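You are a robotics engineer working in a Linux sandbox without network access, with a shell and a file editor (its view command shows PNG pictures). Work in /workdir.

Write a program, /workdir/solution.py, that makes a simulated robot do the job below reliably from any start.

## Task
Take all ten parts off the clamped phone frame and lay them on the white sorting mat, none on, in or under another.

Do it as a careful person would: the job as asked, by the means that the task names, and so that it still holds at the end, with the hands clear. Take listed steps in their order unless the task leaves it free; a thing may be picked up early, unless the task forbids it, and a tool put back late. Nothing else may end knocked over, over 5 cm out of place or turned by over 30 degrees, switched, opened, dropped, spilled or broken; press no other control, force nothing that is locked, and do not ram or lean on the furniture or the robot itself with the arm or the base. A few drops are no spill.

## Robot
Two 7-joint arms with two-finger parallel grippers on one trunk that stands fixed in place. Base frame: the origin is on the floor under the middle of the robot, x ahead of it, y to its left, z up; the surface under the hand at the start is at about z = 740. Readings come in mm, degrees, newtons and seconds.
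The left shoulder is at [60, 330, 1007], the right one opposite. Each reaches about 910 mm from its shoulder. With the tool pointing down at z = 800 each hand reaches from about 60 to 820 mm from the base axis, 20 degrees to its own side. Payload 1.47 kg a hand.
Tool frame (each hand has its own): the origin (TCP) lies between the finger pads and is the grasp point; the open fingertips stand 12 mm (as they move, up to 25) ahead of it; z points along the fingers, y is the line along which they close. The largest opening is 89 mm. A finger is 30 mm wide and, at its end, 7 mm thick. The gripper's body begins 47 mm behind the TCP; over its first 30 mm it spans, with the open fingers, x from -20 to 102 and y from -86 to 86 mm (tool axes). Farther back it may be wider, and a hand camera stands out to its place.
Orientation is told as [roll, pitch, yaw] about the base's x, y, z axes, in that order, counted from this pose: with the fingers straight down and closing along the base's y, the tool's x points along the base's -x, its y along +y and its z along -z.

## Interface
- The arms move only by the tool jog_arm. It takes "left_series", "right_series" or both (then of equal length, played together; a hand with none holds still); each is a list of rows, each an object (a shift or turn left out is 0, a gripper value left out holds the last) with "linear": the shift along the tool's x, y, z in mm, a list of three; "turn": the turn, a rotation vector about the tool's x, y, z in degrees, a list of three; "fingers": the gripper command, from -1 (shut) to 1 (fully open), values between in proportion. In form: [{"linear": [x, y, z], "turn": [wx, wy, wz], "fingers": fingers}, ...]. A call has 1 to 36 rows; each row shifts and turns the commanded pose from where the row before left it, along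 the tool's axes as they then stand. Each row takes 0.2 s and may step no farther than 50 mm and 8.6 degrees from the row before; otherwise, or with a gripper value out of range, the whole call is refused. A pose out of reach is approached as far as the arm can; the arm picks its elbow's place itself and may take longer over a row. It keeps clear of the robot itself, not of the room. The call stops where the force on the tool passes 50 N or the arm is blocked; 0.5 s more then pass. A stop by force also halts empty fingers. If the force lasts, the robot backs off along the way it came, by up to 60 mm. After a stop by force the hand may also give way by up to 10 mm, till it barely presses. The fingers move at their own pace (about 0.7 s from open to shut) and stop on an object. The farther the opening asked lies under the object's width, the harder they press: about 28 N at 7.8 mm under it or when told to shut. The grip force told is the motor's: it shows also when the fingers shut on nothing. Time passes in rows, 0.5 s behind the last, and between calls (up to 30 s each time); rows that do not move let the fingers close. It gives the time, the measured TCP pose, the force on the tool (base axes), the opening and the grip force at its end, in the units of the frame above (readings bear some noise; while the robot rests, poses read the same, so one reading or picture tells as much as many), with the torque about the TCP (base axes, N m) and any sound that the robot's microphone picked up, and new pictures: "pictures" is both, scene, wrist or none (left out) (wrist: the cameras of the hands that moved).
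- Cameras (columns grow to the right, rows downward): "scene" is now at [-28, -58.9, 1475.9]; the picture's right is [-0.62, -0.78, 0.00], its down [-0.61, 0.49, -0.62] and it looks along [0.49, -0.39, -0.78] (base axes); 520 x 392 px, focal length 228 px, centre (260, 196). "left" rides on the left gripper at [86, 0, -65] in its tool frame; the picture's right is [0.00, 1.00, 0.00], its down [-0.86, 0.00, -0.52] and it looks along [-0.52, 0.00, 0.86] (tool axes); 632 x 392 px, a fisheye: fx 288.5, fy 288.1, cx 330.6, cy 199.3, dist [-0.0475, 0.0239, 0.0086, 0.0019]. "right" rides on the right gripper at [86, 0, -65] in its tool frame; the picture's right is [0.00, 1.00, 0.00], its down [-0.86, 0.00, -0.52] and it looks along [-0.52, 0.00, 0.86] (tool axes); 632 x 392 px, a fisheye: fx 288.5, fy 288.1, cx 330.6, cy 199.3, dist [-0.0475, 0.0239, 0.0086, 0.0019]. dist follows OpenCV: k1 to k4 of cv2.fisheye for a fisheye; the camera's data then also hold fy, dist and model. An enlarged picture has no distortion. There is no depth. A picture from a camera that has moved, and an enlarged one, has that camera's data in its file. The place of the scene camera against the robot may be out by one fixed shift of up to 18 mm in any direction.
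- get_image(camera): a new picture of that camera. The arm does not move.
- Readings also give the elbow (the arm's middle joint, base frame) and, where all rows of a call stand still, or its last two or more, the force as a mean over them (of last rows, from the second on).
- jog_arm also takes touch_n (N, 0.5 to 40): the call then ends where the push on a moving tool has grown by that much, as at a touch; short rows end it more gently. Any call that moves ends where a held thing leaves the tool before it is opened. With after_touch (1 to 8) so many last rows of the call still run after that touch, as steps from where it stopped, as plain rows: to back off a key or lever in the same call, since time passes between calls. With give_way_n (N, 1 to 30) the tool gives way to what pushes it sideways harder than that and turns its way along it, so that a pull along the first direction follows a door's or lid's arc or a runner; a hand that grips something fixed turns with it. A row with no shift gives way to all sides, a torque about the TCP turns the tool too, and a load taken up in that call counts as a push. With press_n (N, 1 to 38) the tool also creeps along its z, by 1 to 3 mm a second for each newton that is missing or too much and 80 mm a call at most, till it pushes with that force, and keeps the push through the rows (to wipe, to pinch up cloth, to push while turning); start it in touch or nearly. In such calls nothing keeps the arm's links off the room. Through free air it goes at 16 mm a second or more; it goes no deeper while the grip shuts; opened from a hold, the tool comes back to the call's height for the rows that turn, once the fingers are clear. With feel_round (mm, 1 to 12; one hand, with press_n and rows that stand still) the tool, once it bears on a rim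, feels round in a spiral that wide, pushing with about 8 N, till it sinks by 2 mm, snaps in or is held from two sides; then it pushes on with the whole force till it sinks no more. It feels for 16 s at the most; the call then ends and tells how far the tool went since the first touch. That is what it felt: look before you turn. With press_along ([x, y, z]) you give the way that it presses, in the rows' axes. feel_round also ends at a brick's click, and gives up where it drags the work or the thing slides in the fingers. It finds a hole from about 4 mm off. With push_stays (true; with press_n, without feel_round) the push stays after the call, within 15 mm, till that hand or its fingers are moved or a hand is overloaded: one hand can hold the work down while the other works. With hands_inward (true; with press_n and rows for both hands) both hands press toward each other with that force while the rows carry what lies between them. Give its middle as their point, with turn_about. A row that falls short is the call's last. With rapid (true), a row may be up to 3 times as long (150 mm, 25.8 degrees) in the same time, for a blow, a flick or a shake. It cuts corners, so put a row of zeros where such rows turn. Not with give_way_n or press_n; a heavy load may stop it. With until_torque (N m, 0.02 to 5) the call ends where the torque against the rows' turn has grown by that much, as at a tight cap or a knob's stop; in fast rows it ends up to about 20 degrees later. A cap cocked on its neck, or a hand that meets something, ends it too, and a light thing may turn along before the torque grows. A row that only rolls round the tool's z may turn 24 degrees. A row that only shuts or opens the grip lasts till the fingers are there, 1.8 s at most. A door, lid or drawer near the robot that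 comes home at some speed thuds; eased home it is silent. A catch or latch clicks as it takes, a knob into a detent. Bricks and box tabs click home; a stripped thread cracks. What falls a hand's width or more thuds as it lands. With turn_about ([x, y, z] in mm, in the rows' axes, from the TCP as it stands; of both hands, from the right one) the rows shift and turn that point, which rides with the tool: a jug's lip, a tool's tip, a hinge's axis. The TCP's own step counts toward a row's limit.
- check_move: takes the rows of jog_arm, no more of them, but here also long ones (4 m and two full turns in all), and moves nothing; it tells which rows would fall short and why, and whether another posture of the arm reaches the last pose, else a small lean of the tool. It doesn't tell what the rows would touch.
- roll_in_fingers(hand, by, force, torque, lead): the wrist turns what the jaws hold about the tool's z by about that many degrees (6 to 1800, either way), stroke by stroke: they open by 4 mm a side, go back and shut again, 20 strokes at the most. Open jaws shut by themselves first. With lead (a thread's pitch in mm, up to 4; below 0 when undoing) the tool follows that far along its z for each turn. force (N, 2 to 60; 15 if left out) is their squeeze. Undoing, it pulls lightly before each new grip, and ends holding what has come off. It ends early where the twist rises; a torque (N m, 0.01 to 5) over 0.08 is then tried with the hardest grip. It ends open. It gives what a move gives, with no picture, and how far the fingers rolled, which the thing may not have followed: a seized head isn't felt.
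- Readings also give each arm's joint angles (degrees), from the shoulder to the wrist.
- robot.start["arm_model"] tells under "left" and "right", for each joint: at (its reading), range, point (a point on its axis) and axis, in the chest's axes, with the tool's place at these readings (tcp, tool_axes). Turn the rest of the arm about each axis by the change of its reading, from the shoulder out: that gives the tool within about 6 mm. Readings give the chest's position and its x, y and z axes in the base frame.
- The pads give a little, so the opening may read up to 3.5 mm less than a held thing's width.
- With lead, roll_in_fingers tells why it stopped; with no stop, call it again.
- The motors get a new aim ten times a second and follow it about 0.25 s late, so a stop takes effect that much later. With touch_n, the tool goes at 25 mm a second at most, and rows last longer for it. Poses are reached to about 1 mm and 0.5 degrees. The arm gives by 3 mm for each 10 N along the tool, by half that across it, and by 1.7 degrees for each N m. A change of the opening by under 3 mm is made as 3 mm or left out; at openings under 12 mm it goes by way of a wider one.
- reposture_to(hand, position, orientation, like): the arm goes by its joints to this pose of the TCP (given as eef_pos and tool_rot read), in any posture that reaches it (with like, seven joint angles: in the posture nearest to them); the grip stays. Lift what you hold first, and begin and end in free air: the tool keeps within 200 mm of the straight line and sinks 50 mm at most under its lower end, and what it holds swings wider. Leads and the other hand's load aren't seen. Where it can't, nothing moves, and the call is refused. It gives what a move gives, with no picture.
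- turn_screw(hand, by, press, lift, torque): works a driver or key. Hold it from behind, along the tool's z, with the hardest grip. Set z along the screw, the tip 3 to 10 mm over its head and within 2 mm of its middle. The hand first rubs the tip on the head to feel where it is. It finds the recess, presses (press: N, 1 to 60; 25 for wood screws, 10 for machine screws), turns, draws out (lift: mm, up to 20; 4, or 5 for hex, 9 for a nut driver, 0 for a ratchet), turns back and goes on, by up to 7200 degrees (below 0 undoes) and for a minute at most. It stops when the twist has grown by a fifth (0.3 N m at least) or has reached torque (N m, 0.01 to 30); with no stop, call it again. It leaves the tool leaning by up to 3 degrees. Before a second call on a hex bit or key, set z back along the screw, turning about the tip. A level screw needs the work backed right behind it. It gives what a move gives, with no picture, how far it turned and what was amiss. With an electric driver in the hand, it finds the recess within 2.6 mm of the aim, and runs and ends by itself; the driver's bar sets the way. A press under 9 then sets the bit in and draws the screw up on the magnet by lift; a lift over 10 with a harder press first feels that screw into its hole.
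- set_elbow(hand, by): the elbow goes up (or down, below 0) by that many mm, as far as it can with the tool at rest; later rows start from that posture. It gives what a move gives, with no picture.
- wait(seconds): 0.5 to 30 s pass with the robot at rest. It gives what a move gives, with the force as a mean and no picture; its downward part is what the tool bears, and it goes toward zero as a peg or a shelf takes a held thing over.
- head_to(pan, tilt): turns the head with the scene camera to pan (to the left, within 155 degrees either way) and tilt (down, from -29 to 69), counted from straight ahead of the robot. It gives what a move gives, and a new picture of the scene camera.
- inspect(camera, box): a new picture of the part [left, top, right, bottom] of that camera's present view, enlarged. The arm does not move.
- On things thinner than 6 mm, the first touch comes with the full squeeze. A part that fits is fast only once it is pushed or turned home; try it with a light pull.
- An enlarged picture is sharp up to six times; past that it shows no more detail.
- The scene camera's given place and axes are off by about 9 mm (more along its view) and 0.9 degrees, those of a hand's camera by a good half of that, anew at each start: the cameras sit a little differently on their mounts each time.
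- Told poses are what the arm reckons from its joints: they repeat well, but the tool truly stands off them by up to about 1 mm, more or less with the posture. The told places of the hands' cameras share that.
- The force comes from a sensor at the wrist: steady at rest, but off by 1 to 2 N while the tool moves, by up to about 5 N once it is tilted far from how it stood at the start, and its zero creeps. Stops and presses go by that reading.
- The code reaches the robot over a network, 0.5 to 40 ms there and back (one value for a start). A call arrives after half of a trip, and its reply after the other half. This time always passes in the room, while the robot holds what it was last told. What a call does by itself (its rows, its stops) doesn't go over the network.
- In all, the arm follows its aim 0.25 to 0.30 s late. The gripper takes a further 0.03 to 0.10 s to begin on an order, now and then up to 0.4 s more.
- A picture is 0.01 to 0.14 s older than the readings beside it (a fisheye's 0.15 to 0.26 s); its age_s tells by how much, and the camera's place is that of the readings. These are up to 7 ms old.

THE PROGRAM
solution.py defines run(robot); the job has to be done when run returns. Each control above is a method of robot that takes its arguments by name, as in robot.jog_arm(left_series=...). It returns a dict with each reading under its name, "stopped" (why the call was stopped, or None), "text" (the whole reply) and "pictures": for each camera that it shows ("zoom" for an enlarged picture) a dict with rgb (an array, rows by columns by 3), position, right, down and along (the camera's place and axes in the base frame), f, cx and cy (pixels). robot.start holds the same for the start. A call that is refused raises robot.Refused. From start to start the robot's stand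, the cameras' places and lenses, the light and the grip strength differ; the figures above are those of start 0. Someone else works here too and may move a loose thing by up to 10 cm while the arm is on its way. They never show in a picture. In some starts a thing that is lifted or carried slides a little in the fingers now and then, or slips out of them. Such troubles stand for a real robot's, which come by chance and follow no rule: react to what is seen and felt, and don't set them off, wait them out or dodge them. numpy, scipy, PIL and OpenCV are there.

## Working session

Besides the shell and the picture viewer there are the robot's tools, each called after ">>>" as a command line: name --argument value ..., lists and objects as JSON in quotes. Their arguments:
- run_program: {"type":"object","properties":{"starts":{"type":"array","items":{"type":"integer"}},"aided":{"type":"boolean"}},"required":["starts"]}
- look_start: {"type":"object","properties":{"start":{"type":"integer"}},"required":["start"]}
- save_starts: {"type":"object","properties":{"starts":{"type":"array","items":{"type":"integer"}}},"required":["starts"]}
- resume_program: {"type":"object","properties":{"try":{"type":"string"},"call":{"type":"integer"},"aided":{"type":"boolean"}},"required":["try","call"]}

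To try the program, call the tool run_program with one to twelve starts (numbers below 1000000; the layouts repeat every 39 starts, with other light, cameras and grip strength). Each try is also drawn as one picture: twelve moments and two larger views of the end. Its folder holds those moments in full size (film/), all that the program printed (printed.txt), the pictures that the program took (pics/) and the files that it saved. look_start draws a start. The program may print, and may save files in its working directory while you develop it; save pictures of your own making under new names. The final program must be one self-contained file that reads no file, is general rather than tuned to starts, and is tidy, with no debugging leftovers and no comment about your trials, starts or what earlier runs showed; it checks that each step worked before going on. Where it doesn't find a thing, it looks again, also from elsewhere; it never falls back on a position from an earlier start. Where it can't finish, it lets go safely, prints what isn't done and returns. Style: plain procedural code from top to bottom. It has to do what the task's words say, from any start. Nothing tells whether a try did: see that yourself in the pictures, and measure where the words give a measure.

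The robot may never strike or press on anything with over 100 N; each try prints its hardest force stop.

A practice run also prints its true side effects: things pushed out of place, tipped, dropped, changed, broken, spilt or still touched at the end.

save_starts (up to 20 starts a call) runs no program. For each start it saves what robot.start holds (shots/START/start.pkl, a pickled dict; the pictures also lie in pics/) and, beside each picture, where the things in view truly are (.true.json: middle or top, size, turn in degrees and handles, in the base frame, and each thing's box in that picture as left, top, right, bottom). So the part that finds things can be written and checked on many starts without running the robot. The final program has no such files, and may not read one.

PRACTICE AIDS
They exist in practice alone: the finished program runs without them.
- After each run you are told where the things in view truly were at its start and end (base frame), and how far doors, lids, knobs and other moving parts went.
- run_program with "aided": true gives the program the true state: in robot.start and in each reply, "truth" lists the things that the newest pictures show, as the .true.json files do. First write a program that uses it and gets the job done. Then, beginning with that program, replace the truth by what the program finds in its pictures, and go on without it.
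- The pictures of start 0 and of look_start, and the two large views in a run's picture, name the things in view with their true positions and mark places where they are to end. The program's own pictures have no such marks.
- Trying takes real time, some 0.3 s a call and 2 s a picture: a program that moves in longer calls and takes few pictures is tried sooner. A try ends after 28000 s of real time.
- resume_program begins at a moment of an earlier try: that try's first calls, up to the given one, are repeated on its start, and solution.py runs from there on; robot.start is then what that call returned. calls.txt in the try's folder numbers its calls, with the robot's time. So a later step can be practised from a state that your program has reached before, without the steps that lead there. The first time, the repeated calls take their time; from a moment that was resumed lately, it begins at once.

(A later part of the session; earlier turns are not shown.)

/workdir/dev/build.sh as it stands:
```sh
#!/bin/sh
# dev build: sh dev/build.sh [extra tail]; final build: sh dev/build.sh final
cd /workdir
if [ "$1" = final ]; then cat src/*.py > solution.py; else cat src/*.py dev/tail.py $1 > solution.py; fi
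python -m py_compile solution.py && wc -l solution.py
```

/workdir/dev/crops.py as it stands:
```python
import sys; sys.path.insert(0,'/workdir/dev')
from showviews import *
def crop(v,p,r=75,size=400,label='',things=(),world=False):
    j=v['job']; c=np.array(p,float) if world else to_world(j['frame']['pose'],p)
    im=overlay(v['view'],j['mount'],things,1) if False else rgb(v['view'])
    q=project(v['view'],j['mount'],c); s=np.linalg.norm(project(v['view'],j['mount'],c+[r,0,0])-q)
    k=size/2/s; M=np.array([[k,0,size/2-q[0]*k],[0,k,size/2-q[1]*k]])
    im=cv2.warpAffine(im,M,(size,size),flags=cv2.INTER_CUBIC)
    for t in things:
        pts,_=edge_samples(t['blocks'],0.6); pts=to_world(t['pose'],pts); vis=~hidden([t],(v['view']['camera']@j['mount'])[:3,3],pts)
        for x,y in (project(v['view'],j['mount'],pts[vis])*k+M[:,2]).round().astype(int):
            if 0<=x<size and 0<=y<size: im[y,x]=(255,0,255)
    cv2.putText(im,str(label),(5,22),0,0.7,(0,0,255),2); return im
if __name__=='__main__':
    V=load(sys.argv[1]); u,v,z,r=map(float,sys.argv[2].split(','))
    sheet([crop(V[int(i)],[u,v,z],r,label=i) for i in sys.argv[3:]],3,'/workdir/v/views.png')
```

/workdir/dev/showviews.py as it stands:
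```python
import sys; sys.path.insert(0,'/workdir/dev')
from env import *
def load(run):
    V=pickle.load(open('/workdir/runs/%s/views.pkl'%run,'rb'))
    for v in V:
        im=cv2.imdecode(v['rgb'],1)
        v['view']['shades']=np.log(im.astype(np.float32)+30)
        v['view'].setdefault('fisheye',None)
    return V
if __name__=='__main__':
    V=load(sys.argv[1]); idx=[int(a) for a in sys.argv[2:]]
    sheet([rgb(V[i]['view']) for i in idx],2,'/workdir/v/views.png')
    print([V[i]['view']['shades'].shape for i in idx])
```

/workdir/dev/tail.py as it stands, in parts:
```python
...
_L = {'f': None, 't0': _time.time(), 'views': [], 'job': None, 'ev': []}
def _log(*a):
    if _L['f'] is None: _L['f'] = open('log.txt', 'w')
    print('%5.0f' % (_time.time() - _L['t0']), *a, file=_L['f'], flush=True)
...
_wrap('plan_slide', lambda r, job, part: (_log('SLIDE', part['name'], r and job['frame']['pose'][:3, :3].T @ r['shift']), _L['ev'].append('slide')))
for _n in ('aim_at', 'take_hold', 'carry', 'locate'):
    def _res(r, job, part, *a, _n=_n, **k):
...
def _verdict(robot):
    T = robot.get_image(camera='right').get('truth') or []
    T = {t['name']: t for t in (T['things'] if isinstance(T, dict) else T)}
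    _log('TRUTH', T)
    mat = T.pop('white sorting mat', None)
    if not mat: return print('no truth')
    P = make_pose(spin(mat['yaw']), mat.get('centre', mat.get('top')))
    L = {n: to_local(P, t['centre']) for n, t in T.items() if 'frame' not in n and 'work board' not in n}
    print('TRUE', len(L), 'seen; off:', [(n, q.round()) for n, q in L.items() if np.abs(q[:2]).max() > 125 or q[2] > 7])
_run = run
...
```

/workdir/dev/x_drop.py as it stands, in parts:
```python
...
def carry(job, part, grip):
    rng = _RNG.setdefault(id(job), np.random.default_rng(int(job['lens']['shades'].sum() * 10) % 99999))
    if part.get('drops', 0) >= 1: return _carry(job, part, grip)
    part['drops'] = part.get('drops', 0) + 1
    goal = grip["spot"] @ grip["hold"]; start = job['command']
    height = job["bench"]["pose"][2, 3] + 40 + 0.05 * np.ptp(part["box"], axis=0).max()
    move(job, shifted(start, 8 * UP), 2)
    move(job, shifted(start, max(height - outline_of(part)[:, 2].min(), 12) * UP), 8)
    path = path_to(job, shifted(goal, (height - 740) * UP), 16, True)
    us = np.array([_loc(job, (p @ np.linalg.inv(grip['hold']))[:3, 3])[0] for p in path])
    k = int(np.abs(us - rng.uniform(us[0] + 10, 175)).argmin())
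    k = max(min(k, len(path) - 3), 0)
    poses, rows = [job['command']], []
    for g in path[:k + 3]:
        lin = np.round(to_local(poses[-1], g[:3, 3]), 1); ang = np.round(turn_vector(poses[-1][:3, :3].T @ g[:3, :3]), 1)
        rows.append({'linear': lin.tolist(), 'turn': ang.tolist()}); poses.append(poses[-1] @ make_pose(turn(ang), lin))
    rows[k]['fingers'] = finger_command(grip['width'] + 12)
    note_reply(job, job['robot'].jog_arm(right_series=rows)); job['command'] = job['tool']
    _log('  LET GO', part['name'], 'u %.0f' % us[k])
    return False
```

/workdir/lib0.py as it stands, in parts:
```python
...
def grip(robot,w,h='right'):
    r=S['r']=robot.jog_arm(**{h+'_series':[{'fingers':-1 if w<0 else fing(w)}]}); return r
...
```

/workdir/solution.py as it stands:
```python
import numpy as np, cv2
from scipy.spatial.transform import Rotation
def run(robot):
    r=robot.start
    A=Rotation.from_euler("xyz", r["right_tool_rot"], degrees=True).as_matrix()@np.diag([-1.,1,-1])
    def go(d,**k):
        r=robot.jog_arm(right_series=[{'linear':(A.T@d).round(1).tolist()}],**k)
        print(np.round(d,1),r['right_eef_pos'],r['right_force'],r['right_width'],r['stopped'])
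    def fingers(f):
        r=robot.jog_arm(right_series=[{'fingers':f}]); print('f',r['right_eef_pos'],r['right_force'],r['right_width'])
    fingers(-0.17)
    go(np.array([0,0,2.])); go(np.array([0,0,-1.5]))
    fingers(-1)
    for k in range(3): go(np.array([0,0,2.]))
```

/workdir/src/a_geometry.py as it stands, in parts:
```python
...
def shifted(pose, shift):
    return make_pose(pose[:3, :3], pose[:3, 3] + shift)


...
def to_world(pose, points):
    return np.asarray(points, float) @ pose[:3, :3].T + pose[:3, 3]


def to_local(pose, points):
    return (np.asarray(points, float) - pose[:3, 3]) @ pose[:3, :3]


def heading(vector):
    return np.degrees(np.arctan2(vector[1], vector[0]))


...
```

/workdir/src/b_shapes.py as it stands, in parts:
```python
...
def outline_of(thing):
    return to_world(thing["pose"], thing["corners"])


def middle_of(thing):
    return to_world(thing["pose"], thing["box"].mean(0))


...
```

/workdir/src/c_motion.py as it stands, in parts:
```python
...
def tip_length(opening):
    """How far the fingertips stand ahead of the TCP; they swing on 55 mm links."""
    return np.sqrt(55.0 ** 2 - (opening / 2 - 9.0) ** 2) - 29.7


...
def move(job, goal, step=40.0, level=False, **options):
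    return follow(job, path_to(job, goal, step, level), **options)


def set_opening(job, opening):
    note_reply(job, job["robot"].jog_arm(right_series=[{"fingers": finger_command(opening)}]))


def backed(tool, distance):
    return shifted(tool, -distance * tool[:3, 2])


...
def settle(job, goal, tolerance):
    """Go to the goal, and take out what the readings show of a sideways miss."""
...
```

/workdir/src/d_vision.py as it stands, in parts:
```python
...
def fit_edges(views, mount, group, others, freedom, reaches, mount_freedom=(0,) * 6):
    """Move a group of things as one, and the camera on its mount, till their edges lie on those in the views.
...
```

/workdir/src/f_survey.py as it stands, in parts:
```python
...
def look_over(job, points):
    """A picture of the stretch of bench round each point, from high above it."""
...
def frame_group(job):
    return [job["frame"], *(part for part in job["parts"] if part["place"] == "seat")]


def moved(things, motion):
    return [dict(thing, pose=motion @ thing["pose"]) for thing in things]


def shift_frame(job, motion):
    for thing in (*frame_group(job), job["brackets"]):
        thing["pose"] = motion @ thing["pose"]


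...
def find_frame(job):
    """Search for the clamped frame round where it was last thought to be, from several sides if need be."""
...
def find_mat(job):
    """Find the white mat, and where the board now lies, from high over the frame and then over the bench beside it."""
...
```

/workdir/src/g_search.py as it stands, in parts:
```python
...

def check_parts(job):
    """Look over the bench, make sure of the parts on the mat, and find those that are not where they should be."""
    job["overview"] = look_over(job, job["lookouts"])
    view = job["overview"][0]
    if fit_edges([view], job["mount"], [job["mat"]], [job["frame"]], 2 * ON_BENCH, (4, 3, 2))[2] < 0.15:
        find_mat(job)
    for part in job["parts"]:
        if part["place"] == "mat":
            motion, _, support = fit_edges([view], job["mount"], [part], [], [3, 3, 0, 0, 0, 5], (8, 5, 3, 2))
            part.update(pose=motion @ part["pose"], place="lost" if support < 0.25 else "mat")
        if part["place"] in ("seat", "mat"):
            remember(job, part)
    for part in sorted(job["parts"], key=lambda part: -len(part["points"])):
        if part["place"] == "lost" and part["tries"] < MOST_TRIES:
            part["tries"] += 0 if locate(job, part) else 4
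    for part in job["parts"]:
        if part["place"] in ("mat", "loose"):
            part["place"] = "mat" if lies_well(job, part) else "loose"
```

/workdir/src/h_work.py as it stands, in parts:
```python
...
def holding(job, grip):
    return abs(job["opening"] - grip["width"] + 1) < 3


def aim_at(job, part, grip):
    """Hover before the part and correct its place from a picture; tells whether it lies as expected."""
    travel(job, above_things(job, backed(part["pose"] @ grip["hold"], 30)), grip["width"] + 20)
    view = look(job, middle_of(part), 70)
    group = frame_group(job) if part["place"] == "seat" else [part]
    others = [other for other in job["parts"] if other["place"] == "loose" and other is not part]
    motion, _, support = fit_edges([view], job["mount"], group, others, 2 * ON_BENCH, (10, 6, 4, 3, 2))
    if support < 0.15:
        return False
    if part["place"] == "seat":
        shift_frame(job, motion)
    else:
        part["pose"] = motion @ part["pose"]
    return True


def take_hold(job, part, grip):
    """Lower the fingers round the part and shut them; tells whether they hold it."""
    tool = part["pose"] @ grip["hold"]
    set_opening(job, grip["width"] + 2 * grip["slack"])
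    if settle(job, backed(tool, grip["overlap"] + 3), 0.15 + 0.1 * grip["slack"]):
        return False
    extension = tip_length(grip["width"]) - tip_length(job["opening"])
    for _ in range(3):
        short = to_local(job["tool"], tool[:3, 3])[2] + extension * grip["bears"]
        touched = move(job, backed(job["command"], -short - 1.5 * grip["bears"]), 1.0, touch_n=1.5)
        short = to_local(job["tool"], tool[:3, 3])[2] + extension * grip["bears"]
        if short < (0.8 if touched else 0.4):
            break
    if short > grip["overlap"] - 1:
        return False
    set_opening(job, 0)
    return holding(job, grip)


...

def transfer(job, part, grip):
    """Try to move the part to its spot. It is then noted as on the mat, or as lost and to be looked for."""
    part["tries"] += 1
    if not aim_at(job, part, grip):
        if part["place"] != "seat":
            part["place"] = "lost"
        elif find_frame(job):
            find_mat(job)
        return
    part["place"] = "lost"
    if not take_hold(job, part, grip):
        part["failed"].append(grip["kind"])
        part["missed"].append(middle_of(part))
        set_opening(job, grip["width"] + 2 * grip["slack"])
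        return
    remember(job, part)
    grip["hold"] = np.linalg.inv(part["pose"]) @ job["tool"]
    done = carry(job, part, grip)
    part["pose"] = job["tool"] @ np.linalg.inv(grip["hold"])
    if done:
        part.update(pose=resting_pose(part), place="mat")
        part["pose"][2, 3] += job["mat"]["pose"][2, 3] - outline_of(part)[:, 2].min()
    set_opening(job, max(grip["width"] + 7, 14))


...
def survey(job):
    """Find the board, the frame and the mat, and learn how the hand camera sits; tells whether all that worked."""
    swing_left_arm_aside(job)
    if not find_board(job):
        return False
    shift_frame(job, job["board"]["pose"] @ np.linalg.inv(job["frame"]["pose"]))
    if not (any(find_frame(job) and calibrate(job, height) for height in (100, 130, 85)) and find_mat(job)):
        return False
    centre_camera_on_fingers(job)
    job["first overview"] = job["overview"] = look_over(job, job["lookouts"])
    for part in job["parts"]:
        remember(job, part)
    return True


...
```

```bash
cd /workdir && python - <<'E'
s=open('src/g_search.py').read()
s=s.replace('''def check_parts(job):
    """Look over the bench, make sure of the parts on the mat, and find those that are not where they should be."""
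    job["overview"] = look_over(job, job["lookouts"])
    view = job["overview"][0]
    if fit_edges([view], job["mount"], [job["mat"]], [job["frame"]], 2 * ON_BENCH, (4, 3, 2))[2] < 0.15:
        find_mat(job)
    for part in job["parts"]:
        if part["place"] == "mat":
            motion, _, support = fit_edges([view], job["mount"], [part], [], [3, 3, 0, 0, 0, 5], (8, 5, 3, 2))
''','''def take_first_overview(job):
    """Picture the mat and the frame, and note by how much the frame seems displaced from up there."""
    job["first overview"] = job["overview"] = look_over(job, job["lookouts"])
    job["skew"] = refit(job, job["overview"][1], frame_group(job), [], 6)[0]


def take_overview(job):
    """Picture the mat and the frame again, and follow them if they have been moved."""
    job["overview"] = mat_view, frame_view = look_over(job, job["lookouts"])
    mat_motion, mat_support = refit(job, mat_view, [job["mat"]], [job["frame"]], 6)
    motion, support = refit(job, frame_view, moved(frame_group(job), job["skew"]), [], 6)
    if support > 0.25 and mat_support > 0.15:
        shift_frame(job, np.linalg.inv(job["skew"]) @ motion @ job["skew"])
        job["mat"]["pose"] = mat_motion @ job["mat"]["pose"]
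    elif find_frame(job) and find_mat(job):
        take_first_overview(job)


def check_parts(job):
    """Look over the bench, make sure of the parts on the mat, and find those that are not where they should be."""
    take_overview(job)
    for part in job["parts"]:
        if part["place"] == "mat":
            motion, _, support = fit_edges(job["overview"][:1], job["mount"], [part], [], [3, 3, 0, 0, 0, 5], (8, 5, 3, 2))
''')
open('src/g_search.py','w').write(s)

s=open('src/h_work.py').read()
s=s.replace('''    job["first overview"] = job["overview"] = look_over(job, job["lookouts"])
''','''    take_first_overview(job)
''')
s=s.replace('''    motion, _, support = fit_edges([view], job["mount"], group, others, 2 * ON_BENCH, (10, 6, 4, 3, 2))
    if support < 0.15:
''','''    motion, support = refit(job, view, group, others, 2.5)
    if support < 0.2:
''')
a=s.index('def take_hold('); b=s.index('def transfer(')
s=s[:a]+'''def lower_fingers(job, part, grip):
    """Lower the open fingers round the part; tells whether they got far enough down."""
    tool = part["pose"] @ grip["hold"]
    set_opening(job, grip["width"] + 2 * grip["slack"])
    if settle(job, backed(tool, grip["overlap"] + 3), 0.15 + 0.1 * grip["slack"]):
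        return False
    job["idle force"] = job["reading"]["right_force"][2]
    extension = (tip_length(grip["width"]) - tip_length(job["opening"])) * grip["bears"]
    for _ in range(3):
        short = to_local(job["tool"], tool[:3, 3])[2] + extension
        touched = move(job, backed(job["command"], -short - 1.5 * grip["bears"]), 1.0, touch_n=1.5)
        short = to_local(job["tool"], tool[:3, 3])[2] + extension
        if short < (0.8 if touched else 0.4):
            break
    return short < grip["overlap"] - 1


def take_hold(job, part, grip):
    """Shut the fingers and ease the part up; if they pinch something fixed along with it, grip again a little higher."""
    for _ in range(4):
        set_opening(job, 0)
        if job["opening"] < grip["width"] - 4:
            return False
        grip["hold"] = np.linalg.inv(part["pose"]) @ job["tool"]
        start, bearing = job["tool"], max(job["reading"]["right_force"][2] - job["idle force"], 0)
        move(job, shifted(job["command"], 7 * UP), 1.5, touch_n=min(bearing + 3.5, 20))
        if job["reading"]["right_force"][2] > job["idle force"] - 2:
            return holding(job, grip)
        set_opening(job, job["opening"] + 2 * grip["slack"])
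        job["command"] = job["tool"]
        move(job, shifted(start, 0.8 * UP))
    return False


def carry(job, part, grip):
    """Bring the held part over its spot and set it down; gives False if it got away."""
    goal = grip["spot"] @ grip["hold"]
    height = 40 + 0.05 * np.ptp(part["box"], axis=0).max()
    rise = max(job["bench"]["pose"][2, 3] + height - outline_of(part)[:, 2].min(), 12)
    for pose, step in ((shifted(part["pose"] @ grip["hold"], rise * UP), 6), (shifted(goal, height * UP), 16),
                       (shifted(goal, 14 * UP), 8)):
        move(job, pose, step, level=True)
        if not holding(job, grip):
            return False
    if not move(job, shifted(goal, 3 * UP), 2.5, touch_n=2.5):
        move(job, shifted(goal, -3 * UP), 1.2, touch_n=2)
    return holding(job, grip)


'''+s[b:]
s=s.replace('''    if not aim_at(job, part, grip):
        if part["place"] != "seat":
            part["place"] = "lost"
        elif find_frame(job):
            find_mat(job)
        return
    part["place"] = "lost"
    if not take_hold(job, part, grip):
''','''    if not aim_at(job, part, grip):
        part["failed"].append(grip["kind"])
        part["place"] = "seat" if part["place"] == "seat" else "lost"
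        return
    part["place"] = "lost"
    if not (lower_fingers(job, part, grip) and take_hold(job, part, grip)):
''')
s=s.replace('''    grip["hold"] = np.linalg.inv(part["pose"]) @ job["tool"]
    done''','''    done''')
s=s.replace('''        set_opening(job, grip["width"] + 2 * grip["slack"])
        return
''','''        set_opening(job, max(job["opening"], grip["width"]) + 2 * grip["slack"])
        return
''')
open('src/h_work.py','w').write(s)
s=open('dev/tail.py').read()
s=s.replace("for _n in ('aim_at', 'take_hold',","""_refit = refit
def refit(job, view, group, *a):
    _L['quiet'] = True; r = _refit(job, view, group, *a); _L['quiet'] = False
    c = middle_of(group[0])
    _log('   refit', group[0]['name'], len(group), 'd', (job['frame']['pose'][:3, :3].T @ (to_world(r[0], c) - c))[:2], '%.1f' % heading(r[0][:, 0]), 's%.2f' % r[1]); return r
for _n in ('aim_at', 'lower_fingers', 'take_hold',""")
s=s.replace("print('TRUE', len(L), 'seen; off:', [(n, q.round()) for n, q in L.items()","print('TRUE', len(L), 'seen; off:', [n for n, q in L.items()")
open('dev/tail.py','w').write(s)
E
sed -n '/^def transfer/,/^def slide/p' src/h_work.py; sh dev/build.sh
```

```text
def transfer(job, part, grip):
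    """Try to move the part to its spot. It is then noted as on the mat, or as lost and to be looked for."""
    part["tries"] += 1
    if not aim_at(job, part, grip):
        part["failed"].append(grip["kind"])
        part["place"] = "seat" if part["place"] == "seat" else "lost"
        return
    part["place"] = "lost"
    if not (lower_fingers(job, part, grip) and take_hold(job, part, grip)):
        part["failed"].append(grip["kind"])
        part["missed"].append(middle_of(part))
        set_opening(job, max(job["opening"], grip["width"]) + 2 * grip["slack"])
        return
    remember(job, part)
    done = carry(job, part, grip)
    part["pose"] = job["tool"] @ np.linalg.inv(grip["hold"])
    if done:
        part.update(pose=resting_pose(part), place="mat")
        part["pose"][2, 3] += job["mat"]["pose"][2, 3] - outline_of(part)[:, 2].min()
    set_opening(job, max(grip["width"] + 7, 14))


def slide_clear(job, part):
1379 solution.py
```

```bash
cd /workdir && python - <<'E'
s=open('src/g_search.py').read()
s=s.replace('''    mat_motion, mat_support = refit(job, mat_view, [job["mat"]], [job["frame"]], 6)
''','''    mat_support = fit_edges([mat_view], job["mount"], [job["mat"]], [job["frame"]], 2 * ON_BENCH, (6, 4, 3, 2))[2]
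''')
s=s.replace('''        job["mat"]["pose"] = mat_motion @ job["mat"]["pose"]
''','')
open('src/g_search.py','w').write(s)
s=open('dev/x_drop.py').read()
s=s.replace('''    goal = grip["spot"] @ grip["hold"]; start = job['command']
''','''    goal = grip["spot"] @ grip["hold"]; start = part['pose'] @ grip['hold']
''').replace('''    move(job, shifted(start, 8 * UP), 2)
''','').replace("rng.uniform(us[0] + 10, 175)","rng.uniform(us[0], us[-1] - 20)")
open('dev/x_drop.py','w').write(s)
E
sh dev/build.sh dev/x_drop.py
```

```text
1402 solution.py
```

>>> run_program --starts '[46,48,43,44]' --aided true

```text
start 46: the program ran to its end; ended at 864 s after 508 calls; force stops 0; side effects: none; picture: runs/033_start46/film.png
truly, at the start (base frame, mm): white sorting mat top [823.0, -167.0, 740.0], turned 135.0 degrees; blue charging board middle [583.0, 105.0, 764.0], turned -45.0 degrees; vibration motor middle [559.0, 81.0, 764.0], turned -45.0 degrees; green main board middle [647.0, 30.0, 764.0], turned -45.0 degrees; earpiece middle [669.0, 8.0, 764.0], turned -45.0 degrees; large camera module middle [684.0, 24.0, 765.0], turned -45.0 degrees; black pouch battery middle [610.0, 68.0, 764.0], turned -45.0 degrees; orange ribbon connector middle [609.0, 59.0, 768.0], turned -45.0 degrees; loudspeaker module middle [589.0, 111.0, 768.0], turned -45.0 degrees; antenna cover middle [659.0, 42.0, 768.0], turned -45.0 degrees; clamped phone frame middle [622.0, 56.0, 755.0], turned -45.0 degrees; blue work board middle [618.0, 52.0, 743.0], turned -45.0 degrees
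truly, at the end (base frame, mm): white sorting mat top [823.0, -167.0, 740.0], turned 135.0 degrees; blue charging board middle [840.0, -296.0, 741.0], turned -45.0 degrees; vibration motor middle [777.0, -236.0, 742.0], turned 102.0 degrees; green main board middle [828.0, -183.0, 741.0], turned 45.0 degrees; earpiece middle [716.0, -193.0, 742.0], turned -45.0 degrees; small camera module middle [731.0, -148.0, 743.0], turned -15.0 degrees; large camera module middle [801.0, -279.0, 744.0], turned 135.0 degrees; black pouch battery middle [778.0, -108.0, 743.0], turned 45.0 degrees; orange ribbon connector middle [783.0, -204.0, 742.0], turned -45.0 degrees; loudspeaker module middle [744.0, -222.0, 742.0], turned -135.0 degrees; antenna cover middle [692.0, -161.0, 742.0], turned -136.0 degrees; clamped phone frame middle [620.0, 55.0, 755.0], turned -45.0 degrees; blue work board middle [618.0, 52.0, 743.0], turned -45.0 degrees
All ten parts lie apart on the mat.
TRUE 10 seen; off: []
locate:louds+ take_hold:louds locate:louds+ locate:ribbo+ locate:anten+ locate:batte+ locate:main + locate:vibra+ locate:large+ locate:small+ locate:earpi+ locate:charg+ 816s

start 48: the program ran to its end; ended at 1209 s after 682 calls; force stops 0; side effects: none; picture: runs/033_start48/film.png
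truly, at the start (base frame, mm): white sorting mat top [788.0, -61.0, 740.0], turned 135.0 degrees; blue charging board middle [547.0, 211.0, 764.0], turned -45.0 degrees; vibration motor middle [523.0, 187.0, 764.0], turned -45.0 degrees; green main board middle [612.0, 136.0, 764.0], turned -45.0 degrees; earpiece middle [634.0, 115.0, 764.0], turned -45.0 degrees; small camera module middle [619.0, 100.0, 765.0], turned -45.0 degrees; large camera module middle [649.0, 130.0, 765.0], turned -45.0 degrees; black pouch battery middle [574.0, 174.0, 764.0], turned -45.0 degrees; orange ribbon connector middle [573.0, 165.0, 768.0], turned -45.0 degrees; loudspeaker module middle [554.0, 217.0, 768.0], turned -45.0 degrees; antenna cover middle [624.0, 148.0, 768.0], turned -45.0 degrees; clamped phone frame middle [586.0, 162.0, 755.0], turned -45.0 degrees; blue work board middle [583.0, 158.0, 743.0], turned -45.0 degrees
truly, at the end (base frame, mm): 
Not laid on the mat: vibration motor
no truth
locate:louds+ locate:ribbo+ locate:anten+ locate:batte+ locate:main + locate:vibra+ locate:large+ locate:small+ locate:earpi+ locate:charg+ take_hold:vibra locate:vibra+ slide locate:vibra+ slide locate:vibra+ slide locate:vibra+ slide locate:vibra+ take_hold:vibra locate:vibra+ slide 1103s

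start 43: the program ran to its end; ended at 981 s after 585 calls; force stops 0; side effects: none; picture: runs/033_start43/film.png
truly, at the start (base frame, mm): white sorting mat top [858.0, -132.0, 740.0], turned 135.0 degrees; blue charging board middle [618.0, 140.0, 764.0], turned -45.0 degrees; vibration motor middle [594.0, 116.0, 764.0], turned -45.0 degrees; green main board middle [682.0, 66.0, 764.0], turned -45.0 degrees; earpiece middle [704.0, 44.0, 764.0], turned -45.0 degrees; large camera module middle [720.0, 59.0, 765.0], turned -45.0 degrees; black pouch battery middle [645.0, 103.0, 764.0], turned -45.0 degrees; orange ribbon connector middle [644.0, 94.0, 768.0], turned -45.0 degrees; loudspeaker module middle [624.0, 146.0, 768.0], turned -45.0 degrees; antenna cover middle [694.0, 78.0, 768.0], turned -45.0 degrees; clamped phone frame middle [657.0, 91.0, 755.0], turned -45.0 degrees; blue work board middle [653.0, 88.0, 743.0], turned -45.0 degrees
truly, at the end (base frame, mm): 
All ten parts lie apart on the mat.
no truth
locate:louds+ locate:ribbo+ locate:anten+ locate:vibra+ take_hold:vibra locate:vibra+ locate:large+ locate:small+ locate:earpi+ locate:batte+ locate:main + locate:charg+ 901s

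start 44: the program ran to its end; ended at 767 s after 442 calls; force stops 0; side effects: none; picture: runs/033_start44/film.png
truly, at the start (base frame, mm): white sorting mat top [464.0, -600.0, 740.0], turned 90.0 degrees; blue charging board middle [486.0, -238.0, 764.0], turned -90.0 degrees; vibration motor middle [452.0, -238.0, 764.0], turned -90.0 degrees; green main board middle [479.0, -336.0, 764.0], turned -90.0 degrees; earpiece middle [479.0, -367.0, 764.0], turned -90.0 degrees; small camera module middle [458.0, -367.0, 765.0], turned -90.0 degrees; large camera module middle [501.0, -367.0, 765.0], turned -90.0 degrees; black pouch battery middle [479.0, -283.0, 764.0], turned -90.0 degrees; orange ribbon connector middle [472.0, -289.0, 768.0], turned -90.0 degrees; loudspeaker module middle [495.0, -238.0, 768.0], turned -90.0 degrees; antenna cover middle [496.0, -336.0, 768.0], turned -90.0 degrees; clamped phone frame middle [479.0, -300.0, 755.0], turned -90.0 degrees; blue work board middle [474.0, -300.0, 743.0], turned -90.0 degrees
truly, at the end (base frame, mm): white sorting mat top [464.0, -600.0, 740.0], turned 90.0 degrees; blue charging board middle [448.0, -646.0, 741.0], turned 180.0 degrees; vibration motor middle [353.0, -494.0, 742.0], turned -52.0 degrees; green main board middle [448.0, -582.0, 741.0], turned -89.0 degrees; earpiece middle [409.0, -661.0, 742.0], turned 0.0 degrees; small camera module middle [409.0, -702.0, 743.0], turned -90.0 degrees; large camera module middle [422.0, -550.0, 744.0], turned 127.0 degrees; black pouch battery middle [537.0, -640.0, 743.0], turned 180.0 degrees; orange ribbon connector middle [510.0, -703.0, 742.0], turned -180.0 degrees; loudspeaker module middle [368.0,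 -694.0, 742.0], turned 180.0 degrees; antenna cover middle [456.0, -497.0, 742.0], turned -179.0 degrees; clamped phone frame middle [476.0, -301.0, 755.0], turned -91.0 degrees; blue work board middle [474.0, -300.0, 743.0], turned -90.0 degrees
All ten parts lie apart on the mat.
TRUE 10 seen; off: []
locate:louds+ locate:ribbo+ locate:anten+ locate:batte+ locate:main + locate:vibra+ locate:large+ locate:small+ locate:vibra+ locate:earpi+ locate:charg+ 730s
```

```bash
cd /workdir && grep -h "FIT vibr\|PLAN vibr\|SLIDE\|vibration motor False\|GO vibr" runs/033_start48/log.txt runs/033_start43/log.txt runs/033_start44/log.txt | cut -c1-150; python dev/crops.py 033_start48 -58,-28,25,28 $(grep "FIT vibr" runs/033_start48/log.txt | awk '{print $NF+1}' | head -6)
```

```text
  472 PLAN vibration motor seat m3.6 ov3.9 slack1.2 bears1 w10.0 (0, 0, 22) y [ 1. -0.  0.] tcp [-62.   -22.52  50.54] spot [346.54 -48.3    0.14]
  485   LET GO vibration motor u 48
  505   FIT vibration motor score 0.45 merit 0.26+0.12 at [ 65.1 -32.4  24.7] up [0.06 0.14 0.99] yaw 15 v 60
  857 PLAN vibration motor loose m0.3 ov2.5 slack3.0 bears1 w10.0 (60, 1, 8) y [ 0.97 -0.25 -0.02] tcp [ 65.27 -32.65  49.4 ] spot [ 234.46 -113.09   
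  865   take_hold vibration motor False
  886   FIT vibration motor score 0.49 merit 0.25+0.08 at [ 66.1 -32.2  24. ] up [-0.02 -0.02  1.  ] yaw 39 v 117
  921 SLIDE vibration motor [ -0.01 -24.     0.  ]
  948   FIT vibration motor score 0.34 merit 0.28+0.00 at [ 66.4 -32.3  23.5] up [ 0.02 -0.02  1.  ] yaw -51 v 125
  952 SLIDE vibration motor [ -6.21 -23.18   0.  ]
  981   FIT vibration motor score 0.38 merit 0.27+0.00 at [ 65.3 -31.9  23.7] up [-0.03  0.01  1.  ] yaw 91 v 130
  984 SLIDE vibration motor [  0. -24.   0.]
 1011   FIT vibration motor score 0.35 merit 0.27+0.00 at [ 65.1 -32.7  23.8] up [-0.02 -0.01  1.  ] yaw 44 v 135
 1014 SLIDE vibration motor [ 16.98 -16.96   0.  ]
 1044   FIT vibration motor score 0.35 merit 0.28+0.00 at [ 67.1 -32.5  24. ] up [0.03 0.03 1.  ] yaw -146 v 140
 1047 PLAN vibration motor loose m-1.5 ov2.3 slack3.0 bears1 w10.2 (0, 1, 8) y [ 0.57 -0.82  0.08] tcp [ 72.55 -26.3   49.7 ] spot [266.52 -49.28   0.
 1057   take_hold vibration motor False
 1080   FIT vibration motor score 0.51 merit 0.31-0.04 at [ 70.8 -32.4  24. ] up [-0.01 -0.02  1.  ] yaw 142 v 146
 1083 SLIDE vibration motor [ -6.21 -23.18   0.  ]
  318 PLAN vibration motor seat m3.3 ov3.9 slack1.2 bears1 w10.0 (0, 0, 22) y [1. 0. 0.] tcp [-62.   -22.52  50.54] spot [ 226.92 -110.81    0.14]
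  333   LET GO vibration motor u -4
  354   FIT vibration motor score 0.34 merit 0.16+0.08 at [-16.7 -34.9  26.5] up [ 0.02 -1.    0.04] yaw 180 v 39
  362 PLAN vibration motor loose m5.1 ov4.1 slack3.0 bears1 w4.2 (30, 2, 15) y [ 0.   -1.    0.04] tcp [-20.77 -33.65  55.47] spot [ 393.24 -111.37   
  373   take_hold vibration motor False
  394   FIT vibration motor score 0.34 merit 0.12+0.12 at [-16.5 -43.   20.1] up [ 0.03 -1.    0.08] yaw -173 v 45
  400 PLAN vibration motor loose m4.1 ov3.6 slack3.0 bears1 w10.0 (0, 0, 0) y [ 0.99  0.12 -0.  ] tcp [-14.7  -57.82  41.15] spot [ 227.31 -108.67    
  424 PLAN vibration motor seat m3.5 ov3.9 slack1.2 bears1 w10.0 (0, 0, 15) y [1. 0. 0.] tcp [-62.   -19.55  49.83] spot [403.13 -62.51   0.09]
  443   LET GO vibration motor u 277
  464   FIT vibration motor score 0.49 merit 0.30+0.12 at [274.3 -71.6   2.3] up [-0.03  0.03  1.  ] yaw 21 v 51
  552   FIT vibration motor score 0.47 merit 0.29+0.12 at [ 194.3 -120.6    2.5] up [0.   0.01 1.  ] yaw 128 v 66
```

View /workdir/v/views.png

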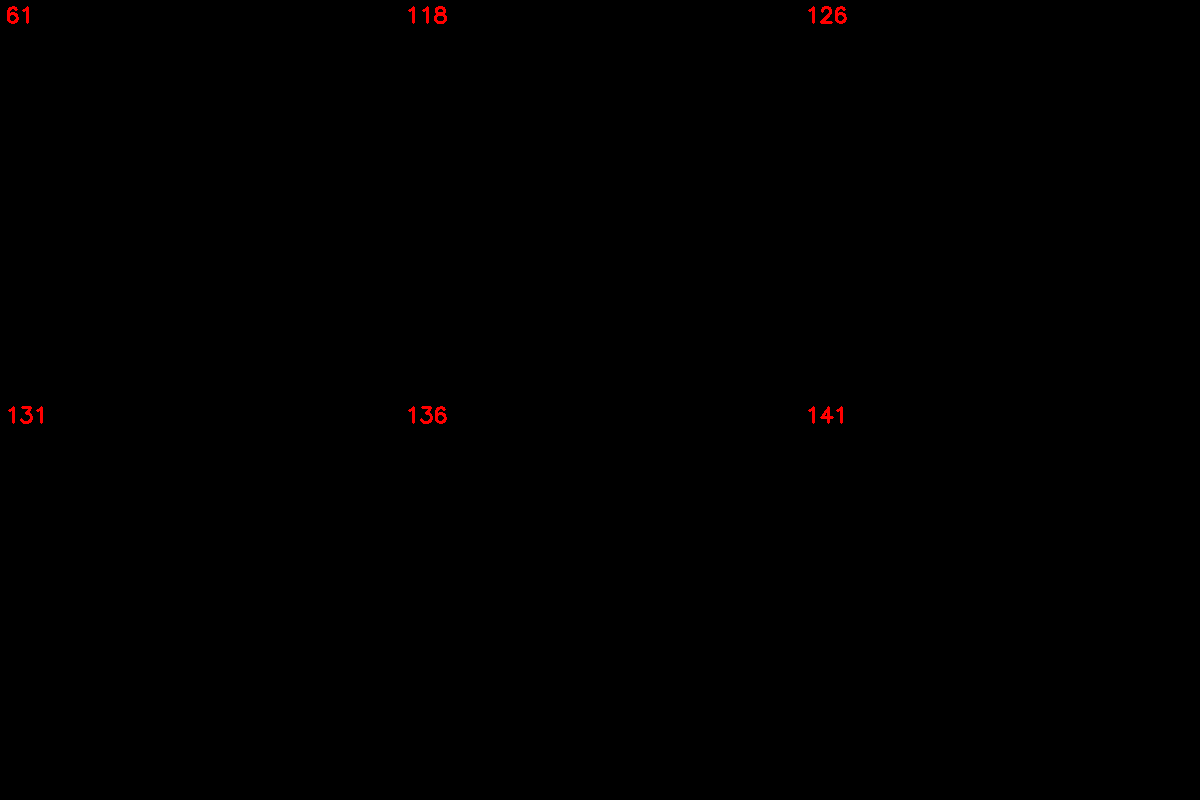

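```bash
cd /workdir && python dev/crops.py 033_start48 66,-32,24,25 61 118 147; sed -n '/ 857 PLAN vibration/,/take_hold vib/p' runs/033_start48/log.txt | cut -c1-150;  sed -n '/ 921 SLIDE/,/view/p' runs/033_start48/log.txt | cut -c1-150 | head -6
```

```text
  857 PLAN vibration motor loose m0.3 ov2.5 slack3.0 bears1 w10.0 (60, 1, 8) y [ 0.97 -0.25 -0.02] tcp [ 65.27 -32.65  49.4 ] spot [ 234.46 -113.09   
  860    jog t924 n4 o30.0 tcp [ 65.04 -32.77  80.6 ] miss [-0.2   0.72  0.59] low 55.1 w30.8 F [0.1, -0.1, -0.2] q [ 22  56  28  62 -24  67  17] el 1
  861    view 114
  861    refit vibration motor 1 d [-0.22  0.47] 0.0 s0.62
  861   aim_at vibration motor True
  862    open 16.0 -> 15.7 F [-0.1, -0.1, -0.2] tcp [ 64.97 -32.84  80.7 ]
  863    jog t928 n3 t6.0 tcp [ 64.69 -32.41  54.5 ] miss [ 0.26  0.38 -0.39] low 28.8 w15.7 F [0.1, 0.1, -0.2] q [ 22  58  27  62 -24  64  18] el 112
  864    jog t930 n7 t1.5 tcp [ 64.48 -32.48  49.4 ] miss [0.36 0.39 1.07] low 23.7 w15.7 F [0.0, -0.1, 0.2] q [ 22  59  27  62 -24  64  18] el 1119 S
  864   lower_fingers vibration motor True
  865    open 0 -> 0.0 F [-0.2, 0.1, 0.4] tcp [ 64.41 -32.41  49.9 ]
  865   take_hold vibration motor False
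  921 SLIDE vibration motor [ -0.01 -24.     0.  ]
  923    jog t997 n4 o0.0 tcp [ 66.66 -39.88  79.4 ] miss [ 0.16 -0.54 -0.58] low 51.0 w0.0 F [0.3, 0.2, 0.2] q [ 11  42  30  96 -32  27  11] el 1192 
  925    jog t999 n3 t6.0 tcp [ 65.89 -30.9   58.8 ] miss [-0.44  0.24  0.14] low 30.4 w0.0 F [0.1, 0.2, 0.2] q [ 13  46  28  93 -33  26  12] el 1177 
  926    jog t1002 n9 t1.5 tcp [ 66.03 -28.07  54.  ] miss [-1.17  0.06  3.57] low 25.6 w0.0 F [-0.1, -0.4, 1.4] q [ 14  47  28  92 -33  26  12] el 11
  929    jog t1004 n9 p3.0 tcp [ 66.38 -49.92  46.6 ] miss [ 0.76 -0.35 -7.67] low 18.2 w0.0 F [0.3, 0.0, 0.4] q [ 12  44  27  98 -34  23  13] el 1185
  930    jog t1005 n3  tcp [ 66.09 -64.06  79.  ] miss [ 1.04  0.28 -0.66] low 50.6 w0.0 F [0.3, 0.3, 0.4] q [  9  39  30 102 -31  24  12] el 1208 
```

View /workdir/v/views.png

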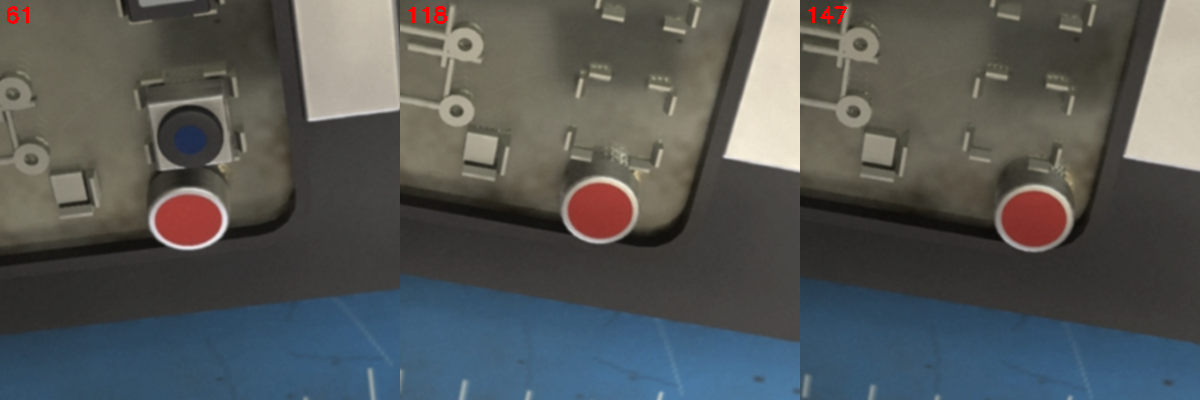

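```bash
cd /workdir; wc -l src/*.py dev/*.py
```

```text
    68 src/a_geometry.py
   115 src/b_shapes.py
   154 src/c_motion.py
   163 src/d_vision.py
   235 src/e_plan.py
   171 src/f_survey.py
   203 src/g_search.py
   191 src/h_work.py
    19 dev/_x.py
    13 dev/cal0.py
    21 dev/cal1.py
    33 dev/collect.py
    31 dev/collect2.py
    16 dev/crops.py
    42 dev/dims.py
    19 dev/env.py
    17 dev/fing.py
    18 dev/mkstate.py
    13 dev/ortho0.py
    20 dev/room.py
    13 dev/showviews.py
     9 dev/starts.py
    11 dev/state.py
    27 dev/t_aim.py
    10 dev/t_board.py
    13 dev/t_cal.py
    15 dev/t_cal2.py
    11 dev/t_cb.py
     8 dev/t_cb2.py
    11 dev/t_diff.py
    19 dev/t_loc.py
    13 dev/t_mat.py
    29 dev/t_plan.py
    13 dev/t_refit.py
     7 dev/t_sheet.py
    78 dev/tail.py
    33 dev/x_cb.py
    24 dev/x_drop.py
     8 dev/x_go.py
    22 dev/x_pos.py
  1936 total
```

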